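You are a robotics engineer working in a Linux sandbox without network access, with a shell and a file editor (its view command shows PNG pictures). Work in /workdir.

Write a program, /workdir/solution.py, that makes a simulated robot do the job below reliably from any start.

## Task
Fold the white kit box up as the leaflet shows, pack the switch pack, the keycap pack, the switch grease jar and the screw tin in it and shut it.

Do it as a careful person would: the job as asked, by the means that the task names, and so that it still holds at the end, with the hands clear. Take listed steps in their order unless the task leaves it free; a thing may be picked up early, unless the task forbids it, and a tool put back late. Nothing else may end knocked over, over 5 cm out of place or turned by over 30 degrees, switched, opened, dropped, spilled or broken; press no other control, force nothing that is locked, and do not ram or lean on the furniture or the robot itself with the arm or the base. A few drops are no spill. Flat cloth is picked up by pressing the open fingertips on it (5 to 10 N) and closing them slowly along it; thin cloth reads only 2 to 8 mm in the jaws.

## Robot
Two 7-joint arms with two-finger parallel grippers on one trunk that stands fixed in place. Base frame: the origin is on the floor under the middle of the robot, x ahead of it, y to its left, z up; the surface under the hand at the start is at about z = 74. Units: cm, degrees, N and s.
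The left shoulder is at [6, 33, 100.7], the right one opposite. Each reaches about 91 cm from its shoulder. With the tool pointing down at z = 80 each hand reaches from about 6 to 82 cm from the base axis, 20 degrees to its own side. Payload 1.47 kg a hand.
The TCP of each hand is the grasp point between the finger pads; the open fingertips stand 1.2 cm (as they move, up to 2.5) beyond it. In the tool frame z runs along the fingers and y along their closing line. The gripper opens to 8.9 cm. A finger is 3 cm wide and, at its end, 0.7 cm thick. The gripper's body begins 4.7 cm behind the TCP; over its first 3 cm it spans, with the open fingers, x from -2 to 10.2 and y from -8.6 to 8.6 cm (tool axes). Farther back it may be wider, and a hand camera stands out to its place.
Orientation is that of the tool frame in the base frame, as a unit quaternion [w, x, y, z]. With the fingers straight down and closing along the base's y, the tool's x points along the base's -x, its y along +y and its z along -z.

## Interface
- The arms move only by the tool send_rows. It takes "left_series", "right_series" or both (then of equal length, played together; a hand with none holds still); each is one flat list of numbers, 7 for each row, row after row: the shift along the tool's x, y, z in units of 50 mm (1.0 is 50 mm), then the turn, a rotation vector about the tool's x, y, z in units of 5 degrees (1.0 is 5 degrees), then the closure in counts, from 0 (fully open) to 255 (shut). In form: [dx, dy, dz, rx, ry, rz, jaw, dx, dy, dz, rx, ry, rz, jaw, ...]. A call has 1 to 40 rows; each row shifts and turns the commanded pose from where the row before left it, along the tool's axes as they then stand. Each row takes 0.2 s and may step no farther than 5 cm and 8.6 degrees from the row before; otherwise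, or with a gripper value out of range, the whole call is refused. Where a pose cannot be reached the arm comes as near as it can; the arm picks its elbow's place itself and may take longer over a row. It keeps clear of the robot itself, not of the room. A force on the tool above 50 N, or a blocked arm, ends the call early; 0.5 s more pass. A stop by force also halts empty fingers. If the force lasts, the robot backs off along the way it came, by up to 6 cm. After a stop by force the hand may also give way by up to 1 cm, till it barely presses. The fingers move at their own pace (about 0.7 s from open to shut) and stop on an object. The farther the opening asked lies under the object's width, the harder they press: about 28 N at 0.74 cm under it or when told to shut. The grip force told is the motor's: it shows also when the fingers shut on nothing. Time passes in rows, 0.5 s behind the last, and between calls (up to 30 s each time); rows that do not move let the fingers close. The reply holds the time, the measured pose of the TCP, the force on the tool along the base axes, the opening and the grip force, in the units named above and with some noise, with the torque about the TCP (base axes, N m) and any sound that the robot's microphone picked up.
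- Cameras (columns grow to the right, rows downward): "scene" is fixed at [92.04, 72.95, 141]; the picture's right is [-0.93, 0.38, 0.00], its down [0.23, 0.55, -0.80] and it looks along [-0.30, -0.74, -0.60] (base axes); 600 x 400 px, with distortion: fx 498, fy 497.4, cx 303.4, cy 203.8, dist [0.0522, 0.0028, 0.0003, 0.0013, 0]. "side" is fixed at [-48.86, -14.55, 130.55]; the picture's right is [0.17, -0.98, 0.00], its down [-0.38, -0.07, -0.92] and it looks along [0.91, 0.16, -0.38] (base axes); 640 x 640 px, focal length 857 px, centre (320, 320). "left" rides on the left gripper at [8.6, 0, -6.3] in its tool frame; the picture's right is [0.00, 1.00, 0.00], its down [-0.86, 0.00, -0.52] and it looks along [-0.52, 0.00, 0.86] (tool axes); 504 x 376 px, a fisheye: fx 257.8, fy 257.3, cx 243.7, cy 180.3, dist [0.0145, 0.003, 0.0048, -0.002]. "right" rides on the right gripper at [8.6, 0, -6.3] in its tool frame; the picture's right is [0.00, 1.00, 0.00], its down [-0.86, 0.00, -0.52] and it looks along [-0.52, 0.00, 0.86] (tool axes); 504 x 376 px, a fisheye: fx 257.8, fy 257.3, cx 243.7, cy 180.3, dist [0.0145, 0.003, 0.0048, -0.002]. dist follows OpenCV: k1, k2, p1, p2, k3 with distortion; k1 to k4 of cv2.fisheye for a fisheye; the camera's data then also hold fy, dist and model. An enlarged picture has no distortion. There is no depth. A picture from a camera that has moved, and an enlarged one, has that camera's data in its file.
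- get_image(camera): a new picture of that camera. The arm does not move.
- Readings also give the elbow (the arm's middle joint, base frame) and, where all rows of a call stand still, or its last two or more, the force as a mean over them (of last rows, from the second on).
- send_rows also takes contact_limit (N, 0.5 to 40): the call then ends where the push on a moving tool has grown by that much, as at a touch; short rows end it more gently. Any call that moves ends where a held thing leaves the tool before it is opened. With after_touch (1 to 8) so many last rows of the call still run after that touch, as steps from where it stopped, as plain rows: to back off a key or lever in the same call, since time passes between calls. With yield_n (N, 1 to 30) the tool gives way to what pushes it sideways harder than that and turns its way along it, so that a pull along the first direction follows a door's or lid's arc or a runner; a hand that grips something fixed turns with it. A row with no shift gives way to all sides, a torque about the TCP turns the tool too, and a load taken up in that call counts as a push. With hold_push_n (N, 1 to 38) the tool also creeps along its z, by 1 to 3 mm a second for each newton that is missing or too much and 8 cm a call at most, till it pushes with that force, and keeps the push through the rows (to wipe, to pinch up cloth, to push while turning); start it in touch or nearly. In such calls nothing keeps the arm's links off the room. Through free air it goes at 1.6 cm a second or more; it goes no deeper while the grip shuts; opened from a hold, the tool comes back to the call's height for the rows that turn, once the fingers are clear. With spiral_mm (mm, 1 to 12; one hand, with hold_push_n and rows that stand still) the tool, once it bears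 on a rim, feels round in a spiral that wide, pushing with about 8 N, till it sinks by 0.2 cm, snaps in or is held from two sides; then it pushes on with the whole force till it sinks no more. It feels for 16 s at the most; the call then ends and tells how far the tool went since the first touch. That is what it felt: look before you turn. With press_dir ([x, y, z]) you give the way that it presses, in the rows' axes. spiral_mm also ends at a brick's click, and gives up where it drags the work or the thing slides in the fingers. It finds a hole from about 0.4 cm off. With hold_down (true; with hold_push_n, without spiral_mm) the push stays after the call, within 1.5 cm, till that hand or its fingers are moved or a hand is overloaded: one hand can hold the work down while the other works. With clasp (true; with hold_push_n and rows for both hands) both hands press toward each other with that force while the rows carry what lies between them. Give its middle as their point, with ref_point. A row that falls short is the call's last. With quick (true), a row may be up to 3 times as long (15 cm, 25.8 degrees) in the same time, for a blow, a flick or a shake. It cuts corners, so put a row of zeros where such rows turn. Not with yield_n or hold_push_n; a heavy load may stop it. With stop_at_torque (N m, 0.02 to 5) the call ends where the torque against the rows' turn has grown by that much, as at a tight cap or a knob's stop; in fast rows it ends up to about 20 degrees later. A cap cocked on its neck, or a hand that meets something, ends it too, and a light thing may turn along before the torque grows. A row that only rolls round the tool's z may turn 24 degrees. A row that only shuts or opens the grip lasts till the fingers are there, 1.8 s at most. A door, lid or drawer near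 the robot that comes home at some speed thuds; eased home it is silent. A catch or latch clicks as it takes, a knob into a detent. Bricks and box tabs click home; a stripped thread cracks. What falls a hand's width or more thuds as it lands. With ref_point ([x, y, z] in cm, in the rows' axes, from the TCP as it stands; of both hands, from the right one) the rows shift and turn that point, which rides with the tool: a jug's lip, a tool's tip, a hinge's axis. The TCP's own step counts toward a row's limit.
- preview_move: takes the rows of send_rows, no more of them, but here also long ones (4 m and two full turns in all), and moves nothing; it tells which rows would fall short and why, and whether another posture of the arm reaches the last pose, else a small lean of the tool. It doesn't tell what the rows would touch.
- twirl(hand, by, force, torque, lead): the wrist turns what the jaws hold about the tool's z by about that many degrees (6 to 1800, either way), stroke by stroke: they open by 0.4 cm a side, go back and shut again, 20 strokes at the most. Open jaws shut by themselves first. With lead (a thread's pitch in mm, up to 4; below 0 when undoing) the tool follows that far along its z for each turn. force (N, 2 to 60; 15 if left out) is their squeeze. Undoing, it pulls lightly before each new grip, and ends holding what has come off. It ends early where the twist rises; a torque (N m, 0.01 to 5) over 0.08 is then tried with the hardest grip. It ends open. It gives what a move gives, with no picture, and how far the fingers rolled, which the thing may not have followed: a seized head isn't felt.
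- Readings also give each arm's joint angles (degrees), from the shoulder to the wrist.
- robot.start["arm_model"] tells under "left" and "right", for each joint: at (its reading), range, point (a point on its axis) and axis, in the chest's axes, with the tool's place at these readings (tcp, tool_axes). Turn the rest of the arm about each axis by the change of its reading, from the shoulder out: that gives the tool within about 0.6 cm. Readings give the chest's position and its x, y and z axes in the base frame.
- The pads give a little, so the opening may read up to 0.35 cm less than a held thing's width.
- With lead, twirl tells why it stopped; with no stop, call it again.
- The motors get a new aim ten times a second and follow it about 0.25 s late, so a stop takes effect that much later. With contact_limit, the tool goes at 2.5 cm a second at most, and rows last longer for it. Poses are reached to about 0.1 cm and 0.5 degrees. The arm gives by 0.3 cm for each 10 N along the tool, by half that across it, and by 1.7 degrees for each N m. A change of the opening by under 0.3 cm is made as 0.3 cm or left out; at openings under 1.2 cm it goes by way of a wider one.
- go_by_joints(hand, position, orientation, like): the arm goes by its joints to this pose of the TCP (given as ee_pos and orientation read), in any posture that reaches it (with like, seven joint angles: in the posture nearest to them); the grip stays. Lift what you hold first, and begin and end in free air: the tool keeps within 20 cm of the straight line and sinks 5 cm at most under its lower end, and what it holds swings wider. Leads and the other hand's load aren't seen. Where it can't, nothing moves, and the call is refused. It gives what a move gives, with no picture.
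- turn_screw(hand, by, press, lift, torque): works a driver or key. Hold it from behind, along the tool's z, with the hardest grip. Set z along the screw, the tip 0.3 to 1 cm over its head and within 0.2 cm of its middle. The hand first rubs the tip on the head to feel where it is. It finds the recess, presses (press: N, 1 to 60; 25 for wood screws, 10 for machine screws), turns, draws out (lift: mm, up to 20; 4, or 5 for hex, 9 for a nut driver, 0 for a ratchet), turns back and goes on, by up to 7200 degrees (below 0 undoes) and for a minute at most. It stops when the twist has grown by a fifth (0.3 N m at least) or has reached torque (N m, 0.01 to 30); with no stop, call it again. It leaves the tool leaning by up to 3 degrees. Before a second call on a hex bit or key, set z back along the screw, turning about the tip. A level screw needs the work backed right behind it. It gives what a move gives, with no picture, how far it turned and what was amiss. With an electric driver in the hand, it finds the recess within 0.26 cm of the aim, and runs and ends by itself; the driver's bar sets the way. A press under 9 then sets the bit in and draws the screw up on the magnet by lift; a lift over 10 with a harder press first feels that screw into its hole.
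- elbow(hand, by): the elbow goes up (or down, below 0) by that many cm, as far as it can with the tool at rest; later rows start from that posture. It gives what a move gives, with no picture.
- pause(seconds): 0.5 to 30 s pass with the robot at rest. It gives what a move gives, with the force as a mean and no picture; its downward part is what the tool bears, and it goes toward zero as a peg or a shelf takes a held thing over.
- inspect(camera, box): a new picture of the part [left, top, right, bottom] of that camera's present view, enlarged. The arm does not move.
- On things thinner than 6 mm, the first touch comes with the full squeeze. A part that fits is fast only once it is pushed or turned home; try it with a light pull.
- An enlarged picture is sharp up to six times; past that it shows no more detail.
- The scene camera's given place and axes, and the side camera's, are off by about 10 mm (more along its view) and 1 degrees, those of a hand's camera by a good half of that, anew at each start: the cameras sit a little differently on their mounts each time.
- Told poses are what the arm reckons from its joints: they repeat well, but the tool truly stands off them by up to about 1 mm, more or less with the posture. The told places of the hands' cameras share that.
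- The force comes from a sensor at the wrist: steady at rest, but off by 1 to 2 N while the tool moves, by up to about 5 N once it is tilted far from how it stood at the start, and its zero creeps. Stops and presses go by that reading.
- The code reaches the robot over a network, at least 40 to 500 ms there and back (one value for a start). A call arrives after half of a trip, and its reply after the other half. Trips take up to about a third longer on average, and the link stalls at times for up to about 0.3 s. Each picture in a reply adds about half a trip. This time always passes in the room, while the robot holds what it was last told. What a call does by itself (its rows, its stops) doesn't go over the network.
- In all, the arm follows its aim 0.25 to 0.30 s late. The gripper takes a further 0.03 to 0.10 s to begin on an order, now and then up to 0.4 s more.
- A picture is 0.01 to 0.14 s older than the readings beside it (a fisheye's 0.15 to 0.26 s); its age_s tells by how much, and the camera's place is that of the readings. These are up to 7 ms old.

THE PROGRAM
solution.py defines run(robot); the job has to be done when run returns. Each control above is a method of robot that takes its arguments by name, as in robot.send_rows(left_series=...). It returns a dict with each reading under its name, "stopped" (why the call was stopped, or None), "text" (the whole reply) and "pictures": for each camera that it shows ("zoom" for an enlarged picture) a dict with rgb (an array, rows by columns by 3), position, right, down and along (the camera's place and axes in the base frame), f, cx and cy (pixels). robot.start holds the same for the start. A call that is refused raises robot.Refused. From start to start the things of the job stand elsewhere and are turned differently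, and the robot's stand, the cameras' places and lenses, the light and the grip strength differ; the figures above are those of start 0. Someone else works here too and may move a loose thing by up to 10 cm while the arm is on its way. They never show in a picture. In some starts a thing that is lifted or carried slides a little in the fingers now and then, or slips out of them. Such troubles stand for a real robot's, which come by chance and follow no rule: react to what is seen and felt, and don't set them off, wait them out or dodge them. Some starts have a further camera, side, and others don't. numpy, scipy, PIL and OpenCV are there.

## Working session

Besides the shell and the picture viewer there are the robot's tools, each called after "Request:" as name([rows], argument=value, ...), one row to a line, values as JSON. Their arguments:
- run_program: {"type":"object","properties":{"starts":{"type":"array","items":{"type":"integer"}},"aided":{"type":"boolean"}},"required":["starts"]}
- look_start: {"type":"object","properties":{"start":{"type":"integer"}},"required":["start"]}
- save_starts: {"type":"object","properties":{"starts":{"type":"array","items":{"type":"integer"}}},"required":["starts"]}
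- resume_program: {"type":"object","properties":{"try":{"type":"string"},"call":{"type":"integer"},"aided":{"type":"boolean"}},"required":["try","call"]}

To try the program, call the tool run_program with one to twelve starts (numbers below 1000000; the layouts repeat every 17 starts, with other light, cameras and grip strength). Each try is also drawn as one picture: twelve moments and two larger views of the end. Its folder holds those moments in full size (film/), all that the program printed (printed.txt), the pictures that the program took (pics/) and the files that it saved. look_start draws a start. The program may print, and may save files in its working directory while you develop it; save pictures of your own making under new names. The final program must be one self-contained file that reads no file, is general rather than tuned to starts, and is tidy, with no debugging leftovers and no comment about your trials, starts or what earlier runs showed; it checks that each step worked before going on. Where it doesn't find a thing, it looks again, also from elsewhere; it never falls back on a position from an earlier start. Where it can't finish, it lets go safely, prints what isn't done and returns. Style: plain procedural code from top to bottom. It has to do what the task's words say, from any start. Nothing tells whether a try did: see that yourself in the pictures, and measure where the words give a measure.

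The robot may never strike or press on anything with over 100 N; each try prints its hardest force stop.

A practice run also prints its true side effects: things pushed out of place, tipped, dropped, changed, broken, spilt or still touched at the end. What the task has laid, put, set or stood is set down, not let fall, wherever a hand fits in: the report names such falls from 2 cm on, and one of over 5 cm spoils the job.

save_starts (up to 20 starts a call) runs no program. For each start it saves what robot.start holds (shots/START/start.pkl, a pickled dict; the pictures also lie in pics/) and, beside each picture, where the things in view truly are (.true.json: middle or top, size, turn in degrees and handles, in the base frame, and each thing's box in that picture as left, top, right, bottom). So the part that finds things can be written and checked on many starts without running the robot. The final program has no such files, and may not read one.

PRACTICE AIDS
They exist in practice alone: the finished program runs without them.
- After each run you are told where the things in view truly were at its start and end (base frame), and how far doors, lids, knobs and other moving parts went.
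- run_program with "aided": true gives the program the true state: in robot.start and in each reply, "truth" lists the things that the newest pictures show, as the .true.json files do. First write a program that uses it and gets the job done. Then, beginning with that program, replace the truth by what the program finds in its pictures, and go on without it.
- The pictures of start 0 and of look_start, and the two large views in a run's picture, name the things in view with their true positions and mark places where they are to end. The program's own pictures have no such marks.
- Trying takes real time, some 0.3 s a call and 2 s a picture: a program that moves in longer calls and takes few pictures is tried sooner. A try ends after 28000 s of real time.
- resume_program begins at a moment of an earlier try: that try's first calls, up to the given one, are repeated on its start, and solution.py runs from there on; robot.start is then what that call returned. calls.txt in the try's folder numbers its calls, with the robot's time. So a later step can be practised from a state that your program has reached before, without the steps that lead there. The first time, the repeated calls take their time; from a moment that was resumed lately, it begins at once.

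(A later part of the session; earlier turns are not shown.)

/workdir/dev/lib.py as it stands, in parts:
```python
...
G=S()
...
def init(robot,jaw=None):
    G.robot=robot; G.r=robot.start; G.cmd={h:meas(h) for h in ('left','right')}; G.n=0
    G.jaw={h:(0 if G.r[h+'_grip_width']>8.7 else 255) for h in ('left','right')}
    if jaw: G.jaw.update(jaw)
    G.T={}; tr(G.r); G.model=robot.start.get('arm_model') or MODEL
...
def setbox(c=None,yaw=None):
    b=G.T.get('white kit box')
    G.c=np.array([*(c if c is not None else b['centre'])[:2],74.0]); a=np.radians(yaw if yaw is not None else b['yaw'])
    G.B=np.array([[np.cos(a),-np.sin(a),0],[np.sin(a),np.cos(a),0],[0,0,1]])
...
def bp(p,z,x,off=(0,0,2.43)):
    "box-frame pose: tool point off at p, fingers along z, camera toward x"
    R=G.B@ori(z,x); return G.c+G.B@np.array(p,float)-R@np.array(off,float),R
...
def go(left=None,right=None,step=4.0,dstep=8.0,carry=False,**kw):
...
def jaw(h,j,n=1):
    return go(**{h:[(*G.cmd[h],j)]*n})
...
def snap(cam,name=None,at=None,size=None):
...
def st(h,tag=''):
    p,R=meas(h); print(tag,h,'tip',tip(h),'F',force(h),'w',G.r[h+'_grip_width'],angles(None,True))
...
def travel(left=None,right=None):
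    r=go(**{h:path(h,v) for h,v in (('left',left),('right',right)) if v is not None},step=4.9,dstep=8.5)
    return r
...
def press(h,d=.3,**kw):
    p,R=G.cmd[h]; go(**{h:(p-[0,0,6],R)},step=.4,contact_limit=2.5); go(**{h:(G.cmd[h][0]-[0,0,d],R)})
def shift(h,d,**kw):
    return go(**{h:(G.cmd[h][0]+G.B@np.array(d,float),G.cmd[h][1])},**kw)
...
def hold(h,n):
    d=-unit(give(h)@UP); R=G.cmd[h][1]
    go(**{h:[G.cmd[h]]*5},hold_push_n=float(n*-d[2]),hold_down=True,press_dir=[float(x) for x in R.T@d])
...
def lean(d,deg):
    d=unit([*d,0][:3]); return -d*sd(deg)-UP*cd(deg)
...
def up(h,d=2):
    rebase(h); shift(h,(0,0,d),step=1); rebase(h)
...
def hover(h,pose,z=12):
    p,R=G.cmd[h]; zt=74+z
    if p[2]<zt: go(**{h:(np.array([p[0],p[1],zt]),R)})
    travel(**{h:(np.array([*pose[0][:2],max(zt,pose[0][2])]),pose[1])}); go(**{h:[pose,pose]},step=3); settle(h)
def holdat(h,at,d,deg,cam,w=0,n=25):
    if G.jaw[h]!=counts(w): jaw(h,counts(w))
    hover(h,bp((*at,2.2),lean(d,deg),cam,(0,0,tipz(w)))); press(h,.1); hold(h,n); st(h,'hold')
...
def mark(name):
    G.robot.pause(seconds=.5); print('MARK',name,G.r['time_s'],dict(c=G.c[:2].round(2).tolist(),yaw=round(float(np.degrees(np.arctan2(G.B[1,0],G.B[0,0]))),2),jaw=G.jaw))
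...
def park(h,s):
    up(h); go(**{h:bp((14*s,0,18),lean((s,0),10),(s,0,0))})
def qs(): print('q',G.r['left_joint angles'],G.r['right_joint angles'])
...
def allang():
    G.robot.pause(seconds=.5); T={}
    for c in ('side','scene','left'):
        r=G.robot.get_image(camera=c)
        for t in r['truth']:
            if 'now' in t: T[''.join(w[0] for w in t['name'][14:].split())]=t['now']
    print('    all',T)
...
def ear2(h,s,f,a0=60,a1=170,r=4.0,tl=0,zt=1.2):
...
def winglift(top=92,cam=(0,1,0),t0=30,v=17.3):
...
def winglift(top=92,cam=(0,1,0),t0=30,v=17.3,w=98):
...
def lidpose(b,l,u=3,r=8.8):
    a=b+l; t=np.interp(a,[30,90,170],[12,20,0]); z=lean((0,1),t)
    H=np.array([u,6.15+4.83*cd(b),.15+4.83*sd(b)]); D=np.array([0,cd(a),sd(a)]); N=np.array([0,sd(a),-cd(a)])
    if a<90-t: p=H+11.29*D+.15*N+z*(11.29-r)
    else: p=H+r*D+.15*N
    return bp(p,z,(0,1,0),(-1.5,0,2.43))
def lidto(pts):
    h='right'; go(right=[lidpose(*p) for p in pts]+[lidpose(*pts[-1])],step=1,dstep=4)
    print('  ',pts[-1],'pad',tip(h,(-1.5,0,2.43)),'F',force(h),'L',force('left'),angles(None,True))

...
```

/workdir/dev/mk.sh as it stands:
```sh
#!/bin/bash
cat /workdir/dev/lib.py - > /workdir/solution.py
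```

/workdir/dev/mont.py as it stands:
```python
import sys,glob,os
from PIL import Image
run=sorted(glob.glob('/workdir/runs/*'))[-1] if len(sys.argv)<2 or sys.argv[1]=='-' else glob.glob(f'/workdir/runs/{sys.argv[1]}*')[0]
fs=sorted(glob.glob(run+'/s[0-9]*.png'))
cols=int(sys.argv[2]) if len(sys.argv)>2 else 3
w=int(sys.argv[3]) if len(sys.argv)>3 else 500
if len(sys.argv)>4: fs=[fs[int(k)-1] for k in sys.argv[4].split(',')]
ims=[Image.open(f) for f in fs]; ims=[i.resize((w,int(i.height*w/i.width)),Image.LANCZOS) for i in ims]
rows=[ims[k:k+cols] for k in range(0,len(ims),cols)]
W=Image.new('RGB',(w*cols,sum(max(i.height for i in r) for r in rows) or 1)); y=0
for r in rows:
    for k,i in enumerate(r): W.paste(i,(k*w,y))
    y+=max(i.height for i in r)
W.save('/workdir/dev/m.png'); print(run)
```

```bash
cd /workdir; cat runs/041*/log.txt; python3 dev/mont.py - 3 500
```

```text
hold left tip [-4.98 -7.08  4.71] F [-0.43  0.28 13.9 ] w 0.0 lfe=90 wt=80 fw=90 iw=98 rlw=98 ls=89 lf=100 l=-1 lbe=90 rbe=90
q [117.3, 22.6, -62.2, 140.8, 71.3, 14.9, 127.6] [2.5, -16.9, 21.3, 144.7, -16.4, 52.7, 83.7]
q [117.1, 22.5, -61.9, 140.8, 71.6, 14.6, 127.3] [-4.4, 20.0, 5.8, 116.5, 8.8, 52.2, 40.9]
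   (62, 0) pad [ 3.   13.25 11.99] F [-0.22  0.92 -0.3 ] L [-0.27 -1.28 16.2 ] lf=100 lfe=90 wt=80 fw=90 iw=98 l=3 rlw=98 ls=89 llw=100 bw=59
   (73, 22) pad [ 2.99  7.11 13.66] F [-0.15  0.99 -0.1 ] L [-0.11 -2.41 16.6 ] lf=100 lfe=90 wt=80 l=6 fw=90 iw=98 rlw=98 ls=89 bw=81 rbe=90
snap 1 97 lf=100 lfe=90 wt=80 l=6 fw=90 iw=98 rlw=98 ls=89 bw=81 rbe=90
    all {'lf': 100.4, 'lfe': 89.6, 'wt': 80.6, 'l': 5.7, 'fw': 89.5, 'iw': 98.5, 'rlw': 97.6, 'ls': 88.7, 'bw': 81.3, 'rbe': 89.8}
   (87, 52) pad [ 2.96  0.02 11.02] F [0.12 1.84 0.7 ] L [-0.33 -2.34 16.  ] l=45 lfe=90 wt=81 lf=100 fw=90 iw=98 rlw=98 llw=100 ls=89 bw=90
snap 2 139 l=45 lfe=90 wt=81 lf=100 fw=90 iw=98 rlw=98 llw=100 ls=89 bw=90
    all {'l': 44.6, 'lfe': 89.6, 'wt': 80.6, 'lf': 100.4, 'fw': 89.5, 'iw': 98.5, 'rlw': 97.6, 'llw': 99.5, 'ls': 88.7, 'bw': 90.5}
   (87, 66) pad [ 2.93 -1.3   9.29] F [-0.3   1.55  1.  ] L [-0.33 -1.91 16.4 ] l=60 lfe=90 wt=81 lf=100 fw=90 iw=98 rlw=98 llw=100 ls=89 bw=90
snap 3 153 l=60 lfe=90 wt=81 lf=100 fw=90 iw=98 rlw=98 llw=100 ls=89 bw=90
    all {'l': 59.6, 'lfe': 89.6, 'wt': 80.6, 'lf': 100.4, 'fw': 89.5, 'iw': 98.5, 'rlw': 97.6, 'llw': 99.5, 'ls': 88.7, 'bw': 90.5}
   (87, 78) pad [ 2.95 -1.95  7.56] F [-0.43  0.84  1.6 ] L [-0.49 -0.36 15.7 ] l=73 lfe=90 wt=81 lf=100 fw=90 iw=98 rlw=98 llw=100 bw=90 rs=89
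snap 4 165 l=73 lfe=90 wt=81 lf=100 fw=90 iw=98 rlw=98 llw=100 bw=90 rs=89
    all {'l': 72.6, 'lfe': 89.6, 'wt': 80.6, 'lf': 100.4, 'fw': 89.5, 'iw': 98.5, 'rlw': 97.6, 'llw': 99.5, 'bw': 90.5, 'rs': 88.7, 'rbe': 90.1}
   (90, 90) pad [ 2.9  -2.57  5.3 ] F [-1.28  0.83  1.9 ] L [-0.42 -0.15 -0.3 ] l=88 wt=81 lf=100 iw=98 fw=90 rs=89 bw=90 rbe=90 lfe=90 llw=100
snap 5 180 l=88 wt=81 lf=100 iw=98 fw=90 rs=89 bw=90 rbe=90 lfe=90 llw=100
    all {'l': 88.3, 'wt': 80.6, 'lf': 100.2, 'iw': 98.5, 'fw': 89.5, 'rs': 89.1, 'bw': 90.5, 'rbe': 90.0, 'lfe': 89.6, 'llw': 99.5}
home right tip [ 2.93 -1.07  4.7 ] F [ 4.05 -1.44 12.2 ] w 0.0 l=93 wt=81 lf=100 iw=98 fw=90 rs=90 bw=90 rbe=90 lfe=90 llw=100
    all {'l': 93.5, 'wt': 80.6, 'lf': 100.2, 'iw': 98.5, 'fw': 89.5, 'rs': 89.6, 'bw': 90.3, 'rbe': 89.8, 'lfe': 89.6, 'llw': 99.5}
snap 6 free lf=100 l=60 wt=81 iw=98 fw=90 rs=90 rbe=89 bw=80 llw=100 lfe=90
    all {'lf': 100.2, 'l': 60.1, 'wt': 80.6, 'iw': 98.5, 'fw': 89.5, 'rs': 89.6, 'rbe': 88.9, 'bw': 79.9, 'llw': 99.5, 'lfe': 89.6, 'rlw': 97.6}
/workdir/runs/041_start7
```

View /workdir/dev/m.png

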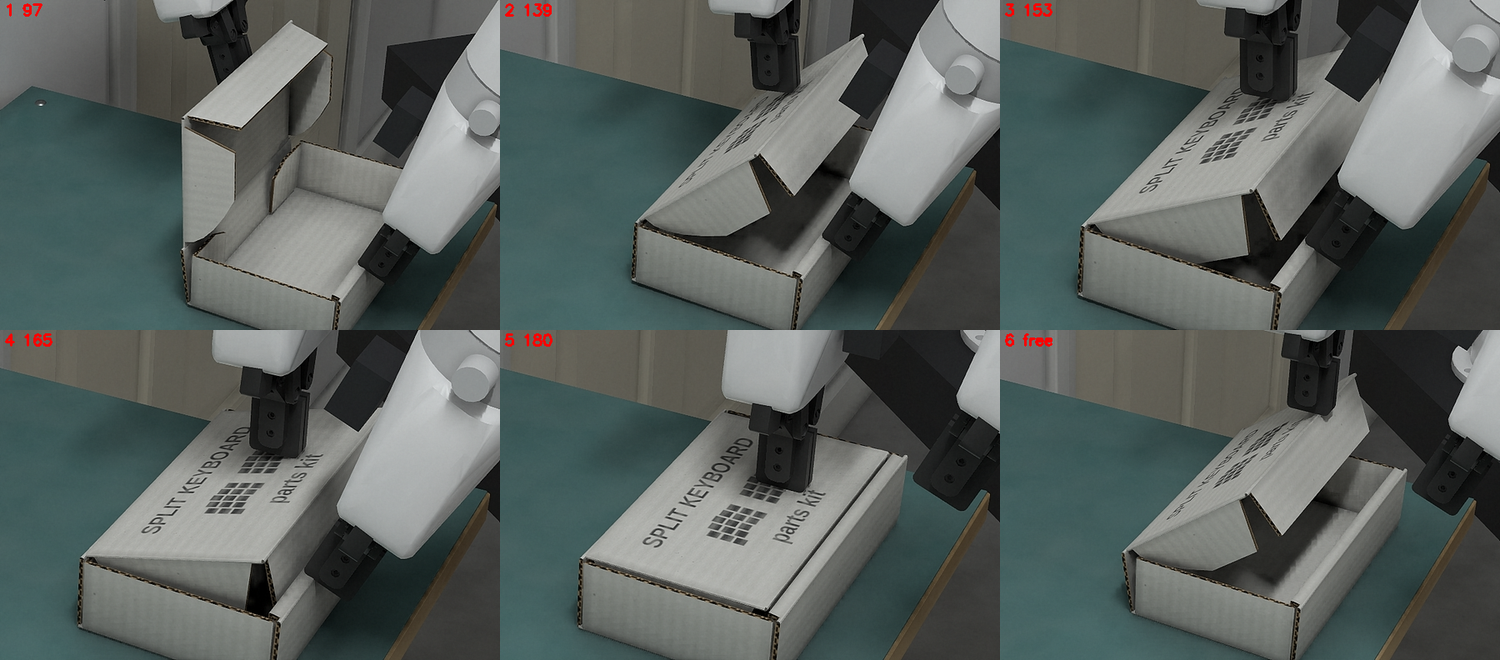

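```bash
cd /workdir; dev/mk.sh <<'E'
def run(robot):
    init(robot,dict(left=255,right=255)); setbox((40.0,-10.55),-135.7)
    up('right',8); up('left',4)
    travel(left=bp((-14,0,18),lean((-1,0),10),(-1,0,0)))
    holdat('right',(4.5,0),(1,0),12,(1,0,0),n=20)
    ear2('left',-1,1); park('right',1)
    holdat('left',(-4.5,-.5),(-1,-.25),14,(-1,0,0),n=25); qs()
    ear2('right',1,1); mark('ears')
    winglift(w=81); up('left',8); allang(); mark('raised')
    h='left'; hover(h,bp((-5,-5.9,6.5),lean((0,-1),22),(0,-1,0),(-1.2,0,2.43)),14); press(h,.1); hold(h,15); st(h,'hold'); qs()
    jaw('right',255); p=lidpose(30,0); hover('right',(p[0]+G.B@[0,1.5,0],p[1]),19); qs()
    lidto([(b,0) for b in range(30,63,4)])
    lidto([(64,5),(66,10),(69,15),(73,22)])
    lidto([(76,28),(78,34),(80,40),(82,46)]); snap('scene','128',(0,0,6),30)
    lidto([(83,52),(84,57)]); snap('scene','141',(0,0,6),30); allang()
    lidto([(84,62),(84,68)]); snap('scene','152',(0,-2,6),30); allang(); mark('near')
    up('left',.4); shift('left',(0,1.0,0),step=.3); st('left','push'); snap('scene','push',(0,-2,6),30); allang()
    lidto([(84,72),(84,76),(85,80)]); snap('scene','165',(0,-2,6),30); allang()
    shift('left',(0,-3,1)); shift('left',(-3,-3,6))
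    lidto([(87,84),(89,86),(90,90)]); snap('scene','180',(0,-2,6),30); allang()
    shift('right',(0,0,-1),step=.2,contact_limit=10); st('right','home'); allang()
    up('right',8); snap('scene','free',(0,0,6),36); allang(); robot.pause(seconds=10); allang()
E
```

```text
(no output)
```

Request:
resume_program(try="033_start7", call=214, aided=true)

```text
start 7: the program ran to its end; ended at 561 s after 120 calls; force stops 1, the hardest at 65 N; side effects: parts box lid is still touched; picture: runs/042_start7/film.png
truly, at the start (base frame, cm): white kit box middle [44.2, -10.4, 74.1], turned -136.0 degrees; switch pack middle [61.3, 1.4, 74.9], turned -37.0 degrees; white kit box inside top [44.3, -10.5, 74.3], turned -136.0 degrees; keycap pack middle [64.4, 8.9, 74.8], turned 129.0 degrees; switch grease jar middle [72.3, 13.4, 75.0], turned -65.0 degrees; screw tin middle [78.7, 18.2, 74.8], turned -49.0 degrees; white kit box right back ear middle [41.2, -25.3, 74.1], turned to 0.0 degrees (shut 90.0, open 0.0); white kit box back wall middle [50.2, -16.5, 74.1], turned to -0.0 degrees (shut 90.0, open 0.0); white kit box right side middle [35.2, -19.2, 74.1], turned to 0.0 degrees (shut 90.0, open 0.0); white kit box right lid wing middle [47.8, -30.5, 74.1], turned to 0.0 degrees (shut 90.0, open 0.0); white kit box lid middle [55.8, -22.3, 74.1], turned to -0.0 degrees (shut 90.0, open 0.0); white kit box front wall middle [38.2, -4.3, 74.1], turned to -0.0 degrees (shut 90.0, open 0.0); white kit box right front ear middle [29.1, -12.9, 74.1], turned to -0.0 degrees (shut 90.0, open 0.0); white kit box wall top middle [36.3, -2.3, 74.1], turned to -0.0 degrees (shut 90.0, open 0.0); white kit box left back ear middle [59.1, -7.7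, 74.1], turned to 0.0 degrees (shut 90.0, open 0.0); white kit box left side middle [53.2, -1.6, 74.1], turned to 0.0 degrees (shut 90.0, open 0.0)
truly, at the end (base frame, cm): white kit box middle [39.3, -10.0, 76.3], turned -140.0 degrees; switch pack middle [61.3, 1.4, 74.9], turned -37.0 degrees; white kit box inside top [39.3, -10.1, 76.5], turned -140.0 degrees; keycap pack middle [64.4, 8.9, 74.8], turned 129.0 degrees; switch grease jar middle [72.3, 13.4, 75.0], turned -65.0 degrees; screw tin middle [78.7, 18.2, 74.8], turned -49.0 degrees; white kit box lid middle [40.4, -11.4, 87.3], turned to 47.7 degrees (shut 90.0, open 0.0); white kit box lid flap middle [36.9, -7.2, 89.9], turned to 84.5 degrees (shut 90.0, open 0.0); white kit box right lid wing middle [31.9, -16.8, 86.2], turned to 81.3 degrees (shut 90.0, open 0.0); white kit box back wall middle [43.0, -14.5, 81.0], turned to 67.3 degrees (shut 90.0, open 0.0); white kit box wall top middle [34.6, -4.6, 78.7], turned to 90.5 degrees (shut 90.0, open 0.0); white kit box left front ear middle [40.7, -0.5, 76.5], turned to 89.6 degrees (shut 90.0, open 0.0); white kit box right back ear middle [36.5, -18.4, 80.7], turned to 89.9 degrees (shut 90.0, open 0.0); white kit box left lid wing middle [47.1, -4.0, 86.2], turned to 83.6 degrees (shut 90.0, open 0.0); white kit box front wall middle [35.0, -5.0, 76.4], turned to 89.4 degrees (shut 90.0, open 0.0); white kit box inner wall middle [35.4, -5.5, 76.7], turned to 88.7 degrees (shut 90.0, open 0.0)
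truly, parts that move: white kit box right back ear turns from 90 (shut) to 0 (open) degrees: 0 at the start, 0 to 167.7 on the way, 89.9 at the end; white kit box back wall turns from 90 (shut) to 0 (open) degrees: -0 at the start, -0.1 to 90.5 on the way, 67.3 at the end; white kit box right side turns from 90 (shut) to 0 (open) degrees: 0 at the start, 0 to 89.2 on the way, 89.2 at the end; white kit box right lid wing turns from 90 (shut) to 0 (open) degrees: 0 at the start, 0 to 87.3 on the way, 81.3 at the end; white kit box lid turns from 90 (shut) to 0 (open) degrees: -0 at the start, -9.1 to 70.5 on the way, 47.7 at the end; white kit box front wall turns from 90 (shut) to 0 (open) degrees: -0 at the start, -0 to 90.6 on the way, 89.4 at the end; white kit box right front ear turns from 90 (shut) to 0 (open) degrees: -0 at the start, -0 to -0 on the way, -0 at the end; white kit box wall top turns from 90 (shut) to 0 (open) degrees: -0 at the start, -0 to 90.5 on the way, 90.5 at the end
```

```bash
cd /workdir; sed -n '/MARK ears/,$p' runs/042*/log.txt | grep -v '^q\|^snap' | sed "s/lfe=90 //;s/fw=90 //;s/'lfe': 89.6, //"; python3 dev/mont.py - 3 500 2,3,4,5,6,8
```

```text
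MARK ears 460.4 {'c': [40.0, -10.55], 'yaw': -135.7, 'jaw': {'left': 255, 'right': 255}}
pinch right tip [ 9.94 17.19  1.48] F [ 0.3  -1.41  0.1 ] w 0.28 rlw=81 ls=89 lbe=90 iw=99 wt=80 lf=87 rbe=90
70 right tip [10.03  9.93 10.67] F [ 0.03  3.18 -4.2 ] w 0.32 rlw=81 ls=89 lbe=90 iw=99 wt=80 bw=64 rbe=90 l=-4 lf=87
    L [ 1.99 -0.97 24.3 ]
85 right tip [10.08  7.78 11.26] F [ 1.22  4.4  -0.8 ] w 0.32 rlw=80 ls=89 lbe=90 iw=99 wt=80 bw=78 rbe=90 l=-7 lf=87
    L [ 2.21 -1.32 24.4 ]
95 right tip [10.06  6.36 11.42] F [2.13 5.47 1.1 ] w 0.32 rlw=80 ls=89 lbe=90 iw=99 wt=80 bw=86 rbe=90 l=-9 lf=87
    L [ 2.14 -1.81 25.1 ]
down right tip [ 9.92 12.85  9.01] F [ 0.37 -1.34 -1.7 ] w 0.32 rlw=81 ls=89 lbe=90 iw=99 wt=80 bw=45 l=2 lf=87
free right tip [10.77 11.11 14.74] F [-0.07  0.07  0.2 ] w 3.0 ls=89 lbe=90 iw=99 wt=80 rlw=81 bw=38 rbe=90 lf=87
    all {'wt': 80.5, 'ls': 88.7, 'rlw': 80.9, 'iw': 98.6, 'fw': 89.5, 'lbe': 90.1, 'bw': 37.6, 'lf': 86.8, 'llw': 83.5}
MARK raised 488.1 {'c': [40.0, -10.55], 'yaw': -135.7, 'jaw': {'left': 255, 'right': 169}}
hold left tip [-4.96 -6.96  4.74] F [-0.36  0.21 15.4 ] w 0.0 wt=80 iw=98 rlw=81 ls=89 lf=87 lbe=90 rbe=90 l=1
   (62, 0) pad [ 3.06 13.17 12.05] F [-0.44  0.98 -0.2 ] L [-0.27 -0.85 16.  ] lf=87 wt=80 l=3 iw=98 rlw=81 ls=89 bw=58 llw=84
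   (73, 22) pad [ 2.96  7.02 13.7 ] F [-0.22  0.78 -0.4 ] L [ 0.1  -2.19 16.3 ] lf=87 wt=80 l=5 iw=98 rlw=81 ls=89 bw=82 rbe=90
   (82, 46) pad [ 3.    1.59 12.16] F [-0.44  1.69  1.  ] L [-0.12 -1.98 16.4 ] l=31 wt=80 lf=87 iw=98 rlw=81 ls=89 llw=84 bw=90
   (84, 57) pad [ 3.   -0.03 10.82] F [-1.58  1.96  1.  ] L [-0.19 -1.91 16.  ] l=46 wt=80 lf=87 iw=98 rlw=84 llw=84 ls=89 bw=90
    all {'l': 45.8, 'wt': 80.5, 'lf': 86.8, 'fw': 89.5, 'iw': 98.5, 'rlw': 84.5, 'llw': 84.5, 'ls': 88.7, 'bw': 90.5}
   (84, 68) pad [ 3.   -0.98  9.47] F [-0.87  1.4   1.2 ] L [-0.2  -0.78 15.6 ] l=58 wt=80 lf=87 iw=98 rlw=86 llw=86 ls=89 bw=90
    all {'l': 57.4, 'wt': 80.5, 'lf': 86.8, 'fw': 89.5, 'iw': 98.5, 'rlw': 86.5, 'llw': 86.5, 'ls': 88.7, 'bw': 90.5}
MARK near 523.9 {'c': [40.0, -10.55], 'yaw': -135.7, 'jaw': {'left': 255, 'right': 255}}
push left tip [-5.05 -6.6   4.68] F [ -0.15 -10.47  12.9 ] w 0.0 l=58 lfe=91 wt=81 lf=87 fw=91 iw=98 rlw=87 llw=87 ls=89 bw=90
    all {'l': 58.3, 'lfe': 90.9, 'wt': 80.6, 'lf': 86.8, 'fw': 90.6, 'iw': 98.4, 'rlw': 86.6, 'llw': 86.6, 'ls': 88.8, 'bw': 90.5}
   (85, 80) pad [ 2.92 -1.67  8.1 ] F [ 4.03  5.71 11.2 ] L [-0.31 -9.48 12.2 ] l=68 lfe=91 wt=82 lf=97 iw=97 rlw=87 llw=87 bw=90 ls=89
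    all {'l': 68.3, 'lfe': 90.8, 'wt': 81.7, 'lf': 97.3, 'fw': 90.5, 'iw': 97.4, 'rlw': 87.0, 'llw': 87.0, 'bw': 90.5, 'ls': 88.8}
   >> ['stopped in row 4 (right hand): the force on the tool passed its limit at 65 N (the readings are from after the stop); the commande']
   (90, 90) pad [ 2.85 -1.77  8.  ] F [-0.22  0.63  1.4 ] L [-0.42 -0.29 -0.3 ] l=69 lf=88 wt=90 rlw=87 iw=89 fw=89 bw=90 rs=89 rbe=90 lfe=90
    all {'l': 69.1, 'lf': 87.2, 'wt': 90.5, 'rlw': 87.2, 'iw': 88.6, 'bw': 90.4, 'fw': 89.4, 'rs': 89.2, 'rbe': 89.9, 'lfe': 89.6}
home right tip [ 2.8  -0.19  7.87] F [0.42 0.29 1.3 ] w 0.0 l=70 lf=84 wt=90 rlw=87 iw=89 bw=90 fw=89 rs=89 rbe=90 lfe=90
    all {'l': 70.4, 'lf': 84.5, 'wt': 90.5, 'rlw': 87.3, 'iw': 88.6, 'bw': 89.7, 'fw': 89.4, 'rs': 89.2, 'rbe': 89.9, 'lfe': 89.6}
    all {'l': 47.7, 'lf': 84.5, 'rlw': 81.3, 'bw': 67.3, 'wt': 90.5, 'rbe': 89.9, 'llw': 83.6, 'fw': 89.4, 'iw': 88.6}
    all {'l': 47.7, 'lf': 84.5, 'rlw': 81.3, 'bw': 67.3, 'wt': 90.5, 'rbe': 89.9, 'llw': 83.6, 'fw': 89.4, 'iw': 88.7}
/workdir/runs/042_start7
```

View /workdir/dev/m.png

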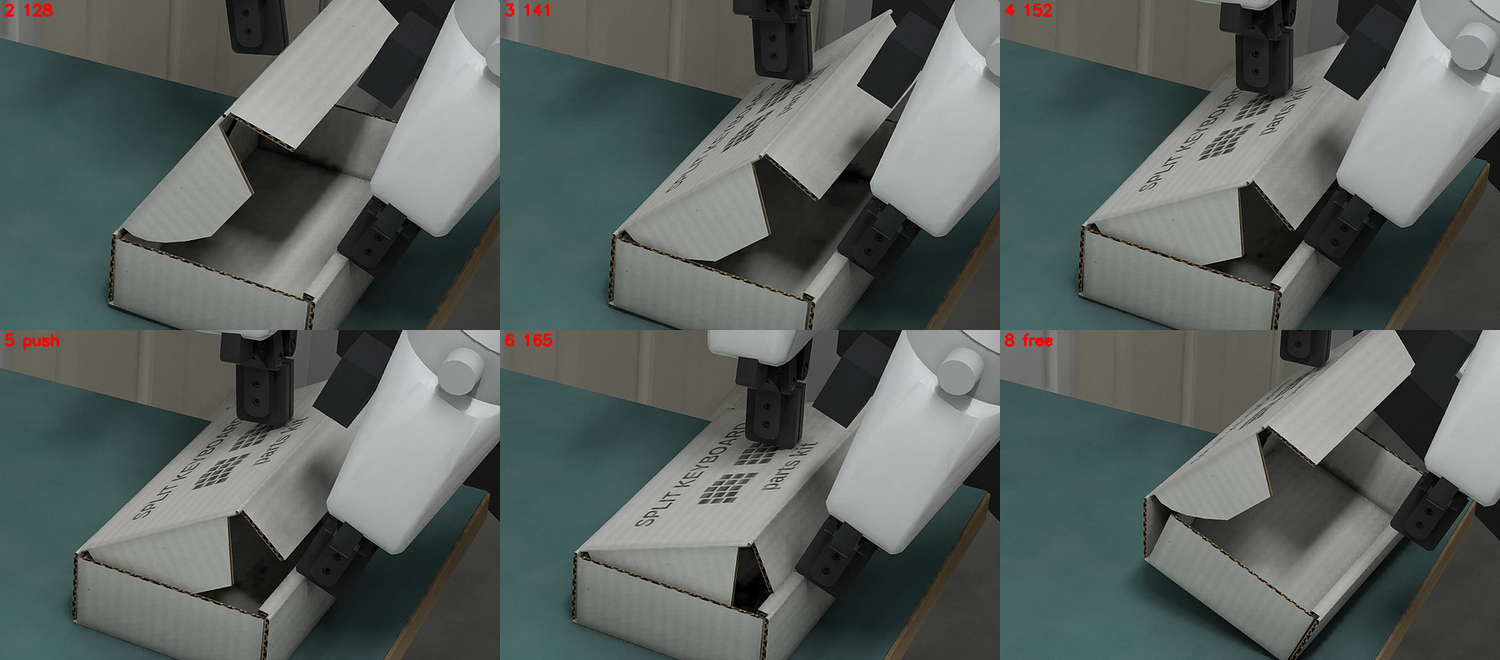

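```bash
cd /workdir; grep -n pause runs/042*/calls.txt | tail -12; dev/mk.sh <<'E'
def run(robot):
    init(robot,dict(left=255,right=255)); setbox((40.0,-10.55),-135.7)
    lidto([(88,65)]); snap('scene','152',(0,-2,6),24)
    up('left',.9); st('left','up'); shift('left',(0,.9,0),step=.3); st('left','push'); snap('scene','push',(0,-2,6),24); allang()
    go(right=[lidpose(88,l) for l in (68,72,76,78)],step=.4,contact_limit=12); st('right','in'); snap('scene','165',(0,-2,6),24); allang()
    shift('left',(0,-3,1)); shift('left',(-3,-3,6))
    go(right=[lidpose(90,l) for l in (80,84,88,92)],step=.4,contact_limit=12); st('right','shut'); snap('scene','180',(0,-2,6),30); allang()
    shift('right',(0,0,-1),step=.2,contact_limit=10); st('right','home'); allang()
    up('right',2); allang(); up('right',6); snap('scene','free',(0,0,6),36); allang(); robot.pause(seconds=10); allang()
E
```

```text
264:264 489.2 s pause
268:268 491.0 s pause
287:287 521.9 s pause
293:293 525.3 s pause
297:297 527.2 s pause
301:301 531.0 s pause
307:307 534.6 s pause
315:315 540.1 s pause
320:320 543.4 s pause
326:326 547.9 s pause
330:330 559.4 s pause
331:331 560.5 s pause
```

Request:
resume_program(try="042_start7", call=297, aided=true)

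```text
start 7: the program ran to its end; ended at 567 s after 44 calls; force stops 0; side effects: none; picture: runs/043_start7/film.png
truly, at the start (base frame, cm): white kit box middle [44.2, -10.4, 74.1], turned -136.0 degrees; switch pack middle [61.3, 1.4, 74.9], turned -37.0 degrees; white kit box inside top [44.3, -10.5, 74.3], turned -136.0 degrees; keycap pack middle [64.4, 8.9, 74.8], turned 129.0 degrees; switch grease jar middle [72.3, 13.4, 75.0], turned -65.0 degrees; screw tin middle [78.7, 18.2, 74.8], turned -49.0 degrees; white kit box right back ear middle [41.2, -25.3, 74.1], turned to 0.0 degrees (shut 90.0, open 0.0); white kit box back wall middle [50.2, -16.5, 74.1], turned to -0.0 degrees (shut 90.0, open 0.0); white kit box right side middle [35.2, -19.2, 74.1], turned to 0.0 degrees (shut 90.0, open 0.0); white kit box right lid wing middle [47.8, -30.5, 74.1], turned to 0.0 degrees (shut 90.0, open 0.0); white kit box lid middle [55.8, -22.3, 74.1], turned to -0.0 degrees (shut 90.0, open 0.0); white kit box front wall middle [38.2, -4.3, 74.1], turned to -0.0 degrees (shut 90.0, open 0.0); white kit box right front ear middle [29.1, -12.9, 74.1], turned to -0.0 degrees (shut 90.0, open 0.0); white kit box wall top middle [36.3, -2.3, 74.1], turned to -0.0 degrees (shut 90.0, open 0.0); white kit box left back ear middle [59.1, -7.7, 74.1], turned to 0.0 degrees (shut 90.0, open 0.0); white kit box left side middle [53.2, -1.6, 74.1], turned to 0.0 degrees (shut 90.0, open 0.0)
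truly, at the end (base frame, cm): white kit box middle [39.9, -10.6, 74.1], turned -138.0 degrees; switch pack middle [61.3, 1.4, 74.9], turned -37.0 degrees; keycap pack middle [64.4, 8.9, 74.8], turned 129.0 degrees; switch grease jar middle [72.3, 13.4, 75.0], turned -65.0 degrees; screw tin middle [78.7, 18.2, 74.8], turned -49.0 degrees; white kit box lid middle [40.5, -11.2, 79.9], turned to 83.4 degrees (shut 90.0, open 0.0); white kit box lid flap middle [36.6, -6.9, 79.0], turned to 92.7 degrees (shut 90.0, open 0.0); white kit box wall top middle [36.0, -6.3, 79.0], turned to 80.6 degrees (shut 90.0, open 0.0); white kit box right lid wing middle [32.9, -17.4, 78.3], turned to 87.6 degrees (shut 90.0, open 0.0); white kit box inner wall middle [36.2, -6.5, 76.7], turned to 98.5 degrees (shut 90.0, open 0.0); white kit box front wall middle [35.8, -6.0, 76.6], turned to 89.5 degrees (shut 90.0, open 0.0); white kit box left front ear middle [41.3, -1.4, 76.6], turned to 89.6 degrees (shut 90.0, open 0.0); white kit box right side middle [32.4, -17.4, 76.6], turned to 89.5 degrees (shut 90.0, open 0.0); white kit box back wall middle [44.2, -15.2, 76.6], turned to 86.4 degrees (shut 90.0, open 0.0); white kit box left lid wing middle [47.3, -4.2, 78.3], turned to 87.6 degrees (shut 90.0, open 0.0); white kit box left side middle [47.4, -3.7, 76.6], turned to 89.5 degrees (shut 90.0, open 0.0)
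truly, parts that move: white kit box right back ear turns from 90 (shut) to 0 (open) degrees: 0 at the start, 0 to 167.7 on the way, 89.3 at the end; white kit box back wall turns from 90 (shut) to 0 (open) degrees: -0 at the start, -0.1 to 90.5 on the way, 86.4 at the end; white kit box right side turns from 90 (shut) to 0 (open) degrees: 0 at the start, 0 to 89.5 on the way, 89.5 at the end; white kit box right lid wing turns from 90 (shut) to 0 (open) degrees: 0 at the start, 0 to 87.8 on the way, 87.6 at the end; white kit box lid turns from 90 (shut) to 0 (open) degrees: -0 at the start, -9.1 to 93 on the way, 83.4 at the end; white kit box front wall turns from 90 (shut) to 0 (open) degrees: -0 at the start, -0 to 90.2 on the way, 89.5 at the end; white kit box right front ear turns from 90 (shut) to 0 (open) degrees: -0 at the start, -0 to -0 on the way, -0 at the end; white kit box wall top turns from 90 (shut) to 0 (open) degrees: -0 at the start, -0 to 80.6 on the way, 80.6 at the end
```

```bash
cd /workdir; cat runs/043*/log.txt | grep -v '^q\|^snap' | sed "s/lfe=90 //;s/fw=90 //;s/'lfe': 89.6, //"; python3 dev/mont.py - 3 500
```

```text
   (88, 65) pad [ 2.97 -1.45  9.09] F [-0.17  2.26  1.2 ] L [-0.39 -2.55 16.5 ] l=61 wt=80 lf=87 iw=98 rlw=87 llw=87 ls=89 bw=90 rbe=90
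up left tip [-5.01 -7.4   4.85] F [-0.57 -0.01 -0.4 ] w 0.0 l=62 wt=80 lf=87 iw=98 rlw=87 llw=87 bw=90 ls=89
push left tip [-5.05 -6.62  4.86] F [-1.44 -3.62  1.7 ] w 0.0 l=61 wt=80 lf=89 iw=98 rlw=87 llw=87 ls=89 bw=90
    all {'l': 61.0, 'lfe': 90.4, 'wt': 80.5, 'lf': 88.9, 'fw': 90.2, 'iw': 98.5, 'rlw': 86.7, 'llw': 86.7, 'ls': 88.8, 'bw': 90.5}
in right tip [ 2.96 -0.72  7.15] F [0.19 1.49 1.6 ] w 0.0 l=75 wt=81 lf=99 iw=98 rlw=87 llw=87 rs=89 bw=90
    all {'l': 75.3, 'wt': 80.6, 'lf': 99.0, 'fw': 89.5, 'iw': 98.5, 'rlw': 87.1, 'llw': 87.2, 'rs': 88.7, 'bw': 90.5}
shut right tip [ 2.96 -1.21  4.89] F [1.06 0.08 4.9 ] w 0.0 l=92 wt=81 lf=89 iw=98 rlw=88 rs=89 bw=90 rbe=90 lfe=90
    all {'l': 92.6, 'wt': 80.6, 'iw': 98.5, 'lf': 87.7, 'fw': 89.5, 'rlw': 87.8, 'rs': 89.5, 'bw': 90.5, 'rbe': 90.0, 'lfe': 89.6}
home right tip [ 2.97 -1.18  4.78] F [0.28 0.   2.6 ] w 0.0 l=93 wt=81 iw=98 lf=87 rlw=88 rs=90 bw=90 rbe=90 lfe=90
    all {'l': 93.0, 'wt': 80.6, 'iw': 98.5, 'lf': 87.3, 'fw': 89.5, 'rlw': 87.8, 'rs': 89.5, 'bw': 90.3, 'rbe': 89.8, 'lfe': 89.6}
    all {'l': 83.4, 'lf': 92.7, 'wt': 80.6, 'iw': 98.5, 'rlw': 87.6, 'fw': 89.5, 'rs': 89.5, 'bw': 86.4, 'rbe': 89.3, 'lfe': 89.6}
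    all {'l': 83.4, 'lf': 92.7, 'wt': 80.6, 'rlw': 87.6, 'iw': 98.5, 'fw': 89.5, 'rs': 89.5, 'bw': 86.4, 'rbe': 89.3}
    all {'l': 83.4, 'lf': 92.7, 'wt': 80.6, 'rlw': 87.6, 'iw': 98.5, 'fw': 89.5, 'rs': 89.5, 'bw': 86.4, 'rbe': 89.3}
/workdir/runs/043_start7
```

View /workdir/dev/m.png

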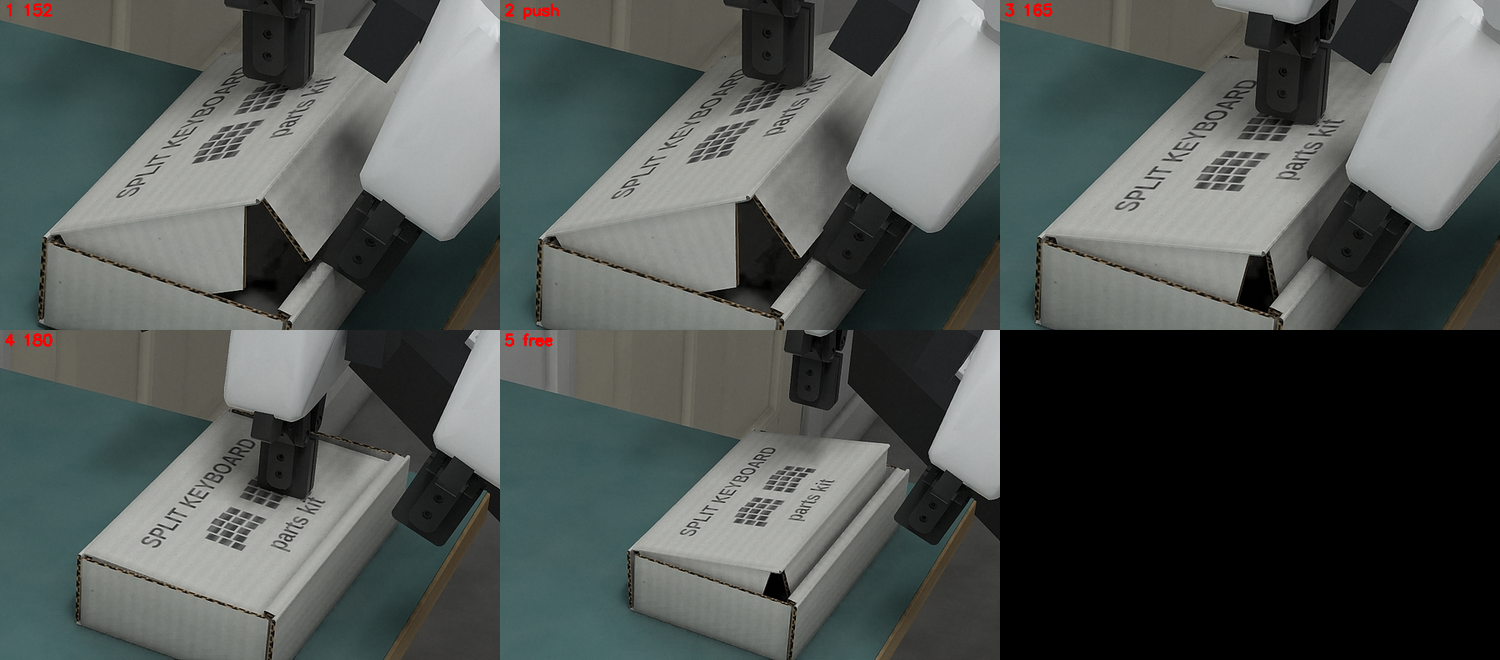

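```bash
cd /workdir; sed -n '/^def run/,$p' runs/033*/solution.py; cat runs/033*/log.txt | cut -c1-150 | sed 's/ls=89 //;s/fw=90 //;s/lfe=90 //' | head -50; sed -n '/^def run/,$p' runs/032*/solution.py; cat runs/032*/log.txt | cut -c1-150 | tail -32
```

```text
def run(robot):
    init(robot,dict(left=169,right=255)); setbox((40.0,-10.55),-135.7)
    up('right'); hover('right',bp((16,17.7,10),-UP,(1,0,0))); qs()
    holdat('left',(-3,17.5),(0,-1),35,(-1,0,0),n=28); qs()
    crease('right',(9.71,17.7),(1,0),3.69,(1,0,0),158,push=10,Fn=3.8); qs(); snap('scene','rw',(0,14,3),44)
    up('left'); holdat('left',(0,15.5),(0,-1),35,(-1,0,0),n=32)
    crease('right',(0,22.27),(0,1),3.93,(0,1,0),158,push=13,Fn=6.2); qs(); snap('scene','flap',(0,14,3),44)
    up('left'); holdat('left',(5,17.5),(0,-1),35,(-1,0,0),n=28)
    crease('right',(-9.71,17.7),(-1,0),3.69,(-1,0,0),158,push=10,Fn=3.8); qs(); snap('scene','lw',(0,14,3),44)
    up('left',8); mark('lid'); snap('scene','end',(0,14,3),44)
q [116.9, 32.1, -73.9, 117.7, 37.0, 58.7, 68.4] [3.1, -14.3, -5.5, 150.3, -2.0, 43.7, 135.2]
hold left tip [-2.99 17.54  0.46] F [-0.61  3.53 22.6 ] w 0.0 lbe=74 rbe=72 rs=89 iw=99
q [80.6, 57.1, -34.9, 90.0, 85.2, 15.0, 33.6] [3.1, -14.4, -5.5, 150.4, -2.0, 43.7, 135.2]
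   press pad [13.87 17.72  0.02] F [0.99 0.01 4.5 ] lbe=74 rbe=72 rs=89 iw=99
   in pad [13.68 17.69  0.02] F [18.72  1.29  7.8 ] lbe=74 rbe=72 rs=89 iw=99
   52 pad [12.5  17.71  2.95] F [12.86  0.44  8.4 ] rlw=47 lbe=74 rbe=72 rs=89 iw=99
   down pad [14.32 17.75  0.43] F [-0.71  0.27  0.3 ] rlw=20 lbe=74 rbe=72 rs=89 iw=99
   158 pad [ 7.47 17.74  1.32] F [0.42 0.15 3.5 ] rlw=155 lbe=74 rbe=72 rs=89 iw=99
   off pad [12.06 17.73  5.73] F [-0.01  0.42 -0.2 ] rlw=81 lbe=74 rbe=72 rs=89 iw=99
q [80.6, 57.0, -34.7, 90.0, 85.3, 14.8, 33.5] [4.6, -4.3, -4.3, 148.9, -0.4, 35.5, 136.2]
snap 1 rw l=0 rlw=81 bw=-0 llw=0 lf=0 lbe=74 rbe=72 rs=89 iw=99
   settle left 0.62
hold left tip [ 0.01 15.45  0.46] F [-0.04  3.54 25.4 ] w 0.0 rlw=81 rbe=72 lbe=74 rs=89 iw=99
   press pad [-0.05 26.66  0.03] F [-0.49 -0.64  4.1 ] rlw=81 rbe=72 lbe=74 rs=89 iw=99
   in pad [ 0.02 26.22  0.02] F [ 2.3  14.38  5.2 ] rlw=81 rbe=72 lbe=74 rs=89 iw=99
   52 pad [ 0.01 24.93  3.04] F [ 2.09 14.45  9.1 ] lf=49 rlw=81 rbe=72 lbe=74 rs=89 iw=99
   down pad [ 0.02 26.94  0.33] F [-0.36  0.49  0.2 ] lf=21 rlw=81 rbe=72 lbe=74 rs=89 iw=99
   158 pad [ 0.01 19.51  1.02] F [-0.46  3.11  2.8 ] lf=165 rlw=81 rbe=72 lbe=74 rs=89 iw=99
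   off pad [ 0.05 24.45  5.86] F [-0.14  0.28  0.1 ] lf=87 rlw=81 rbe=72 lbe=74 rs=89 iw=99
q [83.6, 53.9, -32.3, 94.4, 86.8, 10.6, 32.0] [4.5, 20.6, -0.3, 115.7, 0.1, 43.4, 49.9]
snap 2 flap l=0 bw=-0 lf=87 rlw=81 rbe=72 lbe=74 llw=0 rs=89 iw=99
   settle left 0.84
hold left tip [ 5.05 17.47  0.47] F [ 0.31  3.33 22.1 ] w 0.0 rlw=81 lf=87 rbe=72 lbe=74 rs=89 iw=99 ls=89
   press pad [-13.83  17.71   0.05] F [-1.63  0.48  3.6 ] rlw=81 lf=87 rbe=72 lbe=74 rs=89 iw=99
   in pad [-13.7   17.69   0.03] F [-17.33   0.42   1.1 ] rlw=81 lf=87 rbe=72 lbe=74 rs=89 iw=99
   52 pad [-12.56  17.7    2.9 ] F [-11.94  -0.64   6.8 ] rlw=81 llw=46 lf=87 rbe=72 lbe=73 rs=89 iw=99
   down pad [-14.38  17.77   0.39] F [-0.5   0.49  0.3 ] rlw=81 llw=19 lf=87 rbe=72 lbe=73 rs=89 iw=99
   158 pad [-7.37 17.82  1.15] F [-2.34  0.47  2.8 ] llw=161 rlw=81 lf=87 rbe=72 lbe=73 rs=89 iw=99
   off pad [-12.06  17.75   5.71] F [-0.35  0.07  0.1 ] rlw=81 llw=84 lf=87 rbe=72 lbe=73 rs=89 iw=99
q [87.2, 58.5, -34.1, 89.0, 74.9, 10.8, 49.5] [6.0, 34.0, 15.5, 96.0, -11.1, 51.7, -18.5]
snap 3 lw rlw=81 l=0 llw=84 lf=87 bw=-0 rbe=72 lbe=73 rs=89 iw=99
MARK lid 395.4 {'c': [40.0, -10.55], 'yaw': -135.7, 'jaw': {'left': 255, 'right': 255}}
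snap 4 end llw=84 rlw=81 l=0 lf=87 rbe=72 bw=-0 lbe=73 rs=89 wt=80
def run(robot):
    init(robot,dict(left=255,right=255)); setbox((40.0,-10.5),-135.7)
    h='left'; e=np.array([0,-1.,0]); cam=(-1,0,0); sy=np.sign(ori(-UP,cam)[:,1]@-e); C=give(h)
    def s(tag):
        print('  ',tag,'tip',tip(h),'F',force(h),'w',G.r[h+'_grip_width'],G.r[h+'_gripper_force'],'R',force('right'),[t['now'] for n in ('front wall','wall top','inner wall') for t in G.r['truth'] if t['name'][14:]==n])
    G.cmd[h]=bp((-2,-5.82,1.4),-UP,cam); z0=tip(h)[2]
    def P(tw,f=0,w=None):
        w=G.r[h+'_grip_width']; p,R=bp((-2,-6.31,z0),lean((1,0),tw),cam,(0,-sy*w/2,2.43)); return p-C@UP*f,R
    go(left=[P(0)]*2); s('level')
    for k in range(3):
        for tw in (8,-8): go(left=[P(tw,-2)]*2,dstep=4); s(tw)
    go(left=[P(0)]*2); s('level')
    for f in (10,20,30,36,42,46):
        go(left=[P(0,f)]*3); s(f)
        if 'click' in G.r['text']: break
    go(left=[P(0)]*2); s('level')
    jaw(h,counts(3)); s('open'); shift(h,(0,0,9),step=1.5); s('off')
   level tip [-1.96 -5.29  1.95] F [-0.5   0.49 -0.4 ] w 2.04 23.7 R [-0.61 -1.78 31.7 ] [88.7, 93.5, 66.9]
   8 tip [-1.97 -5.3   2.13] F [ 0.04 -3.54  3.1 ] w 2.0 23.0 R [-0.69 -1.56 31.4 ] [88.9, 91.8, 68.9]
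   -8 tip [-1.93 -5.35  2.22] F [ 0.9  -3.95  5.9 ] w 1.88 19.9 R [-0.62 -1.63 31.3 ] [89.5, 85.9, 76.6]
   8 tip [-1.99 -5.39  2.31] F [-0.79 -4.82  7.5 ] w 1.8 28.3 R [-0.69 -1.56 31.3 ] [89.4, 83.4, 80.7]
   -8 tip [-1.95 -5.52  2.33] F [ 0.51 -6.64  8.7 ] w 1.44 24.3 R [-1.06  0.2  28.6 ] [90.3, 71.8, 98.9]
   8 tip [-1.98 -5.63  2.28] F [-0.74 -3.47  6.3 ] w 1.24 19.5 R [-1.06  0.2  28.7 ] [89.8, 70.0, 104.5]
   -8 tip [-1.92 -5.78  2.14] F [ 1.24 -3.45  3.5 ] w 0.92 27.6 R [-0.85  0.13 28.9 ] [90.0, 71.4, 108.8]
   level tip [-1.96 -5.79  2.15] F [-1.22  1.47  3.3 ] w 0.92 28.1 R [-0.92  0.06 28.7 ] [89.9, 71.6, 108.5]
   10 tip [-1.95 -5.79  2.15] F [-1.31  2.81 10.1 ] w 0.92 27.8 R [-0.92  0.2  28.7 ] [89.9, 71.6, 108.5]
   20 tip [-1.96 -5.79  2.15] F [ 0.31  3.75 19.  ] w 0.92 28.1 R [-1.2  0.2 28.7] [89.9, 71.6, 108.5]
   30 tip [-1.95 -5.78  2.14] F [ 0.1   3.11 28.  ] w 0.96 28.0 R [-1.06  0.2  28.5 ] [89.8, 72.5, 107.7]
   36 tip [-1.95 -5.79  2.12] F [-0.1   2.62 31.6 ] w 0.96 27.9 R [-1.35  0.48 28.2 ] [89.8, 74.1, 106.2]
   >> ['heard: click, click']
   42 tip [-1.95 -5.76  2.05] F [-0.35  5.37 34.9 ] w 0.96 27.7 R [-1.21  0.34 28.4 ] [89.6, 80.3, 100.2]
   level tip [-1.95 -5.77  2.05] F [-0.79  1.05  1.9 ] w 0.96 27.7 R [-0.85 -0.01 28.9 ] [89.6, 80.6, 99.8]
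   open tip [-1.93 -5.83  1.94] F [ 0.14  0.   -0.1 ] w 3.04 0.1 R [-0.78  0.06 28.9 ] [89.5, 80.4, 98.6]
   off tip [-1.93 -5.87 10.97] F [-0.21  0.21  0.  ] w 3.04 0.0 R [-0.71  0.13 28.9 ] [89.5, 80.4, 98.6]
```

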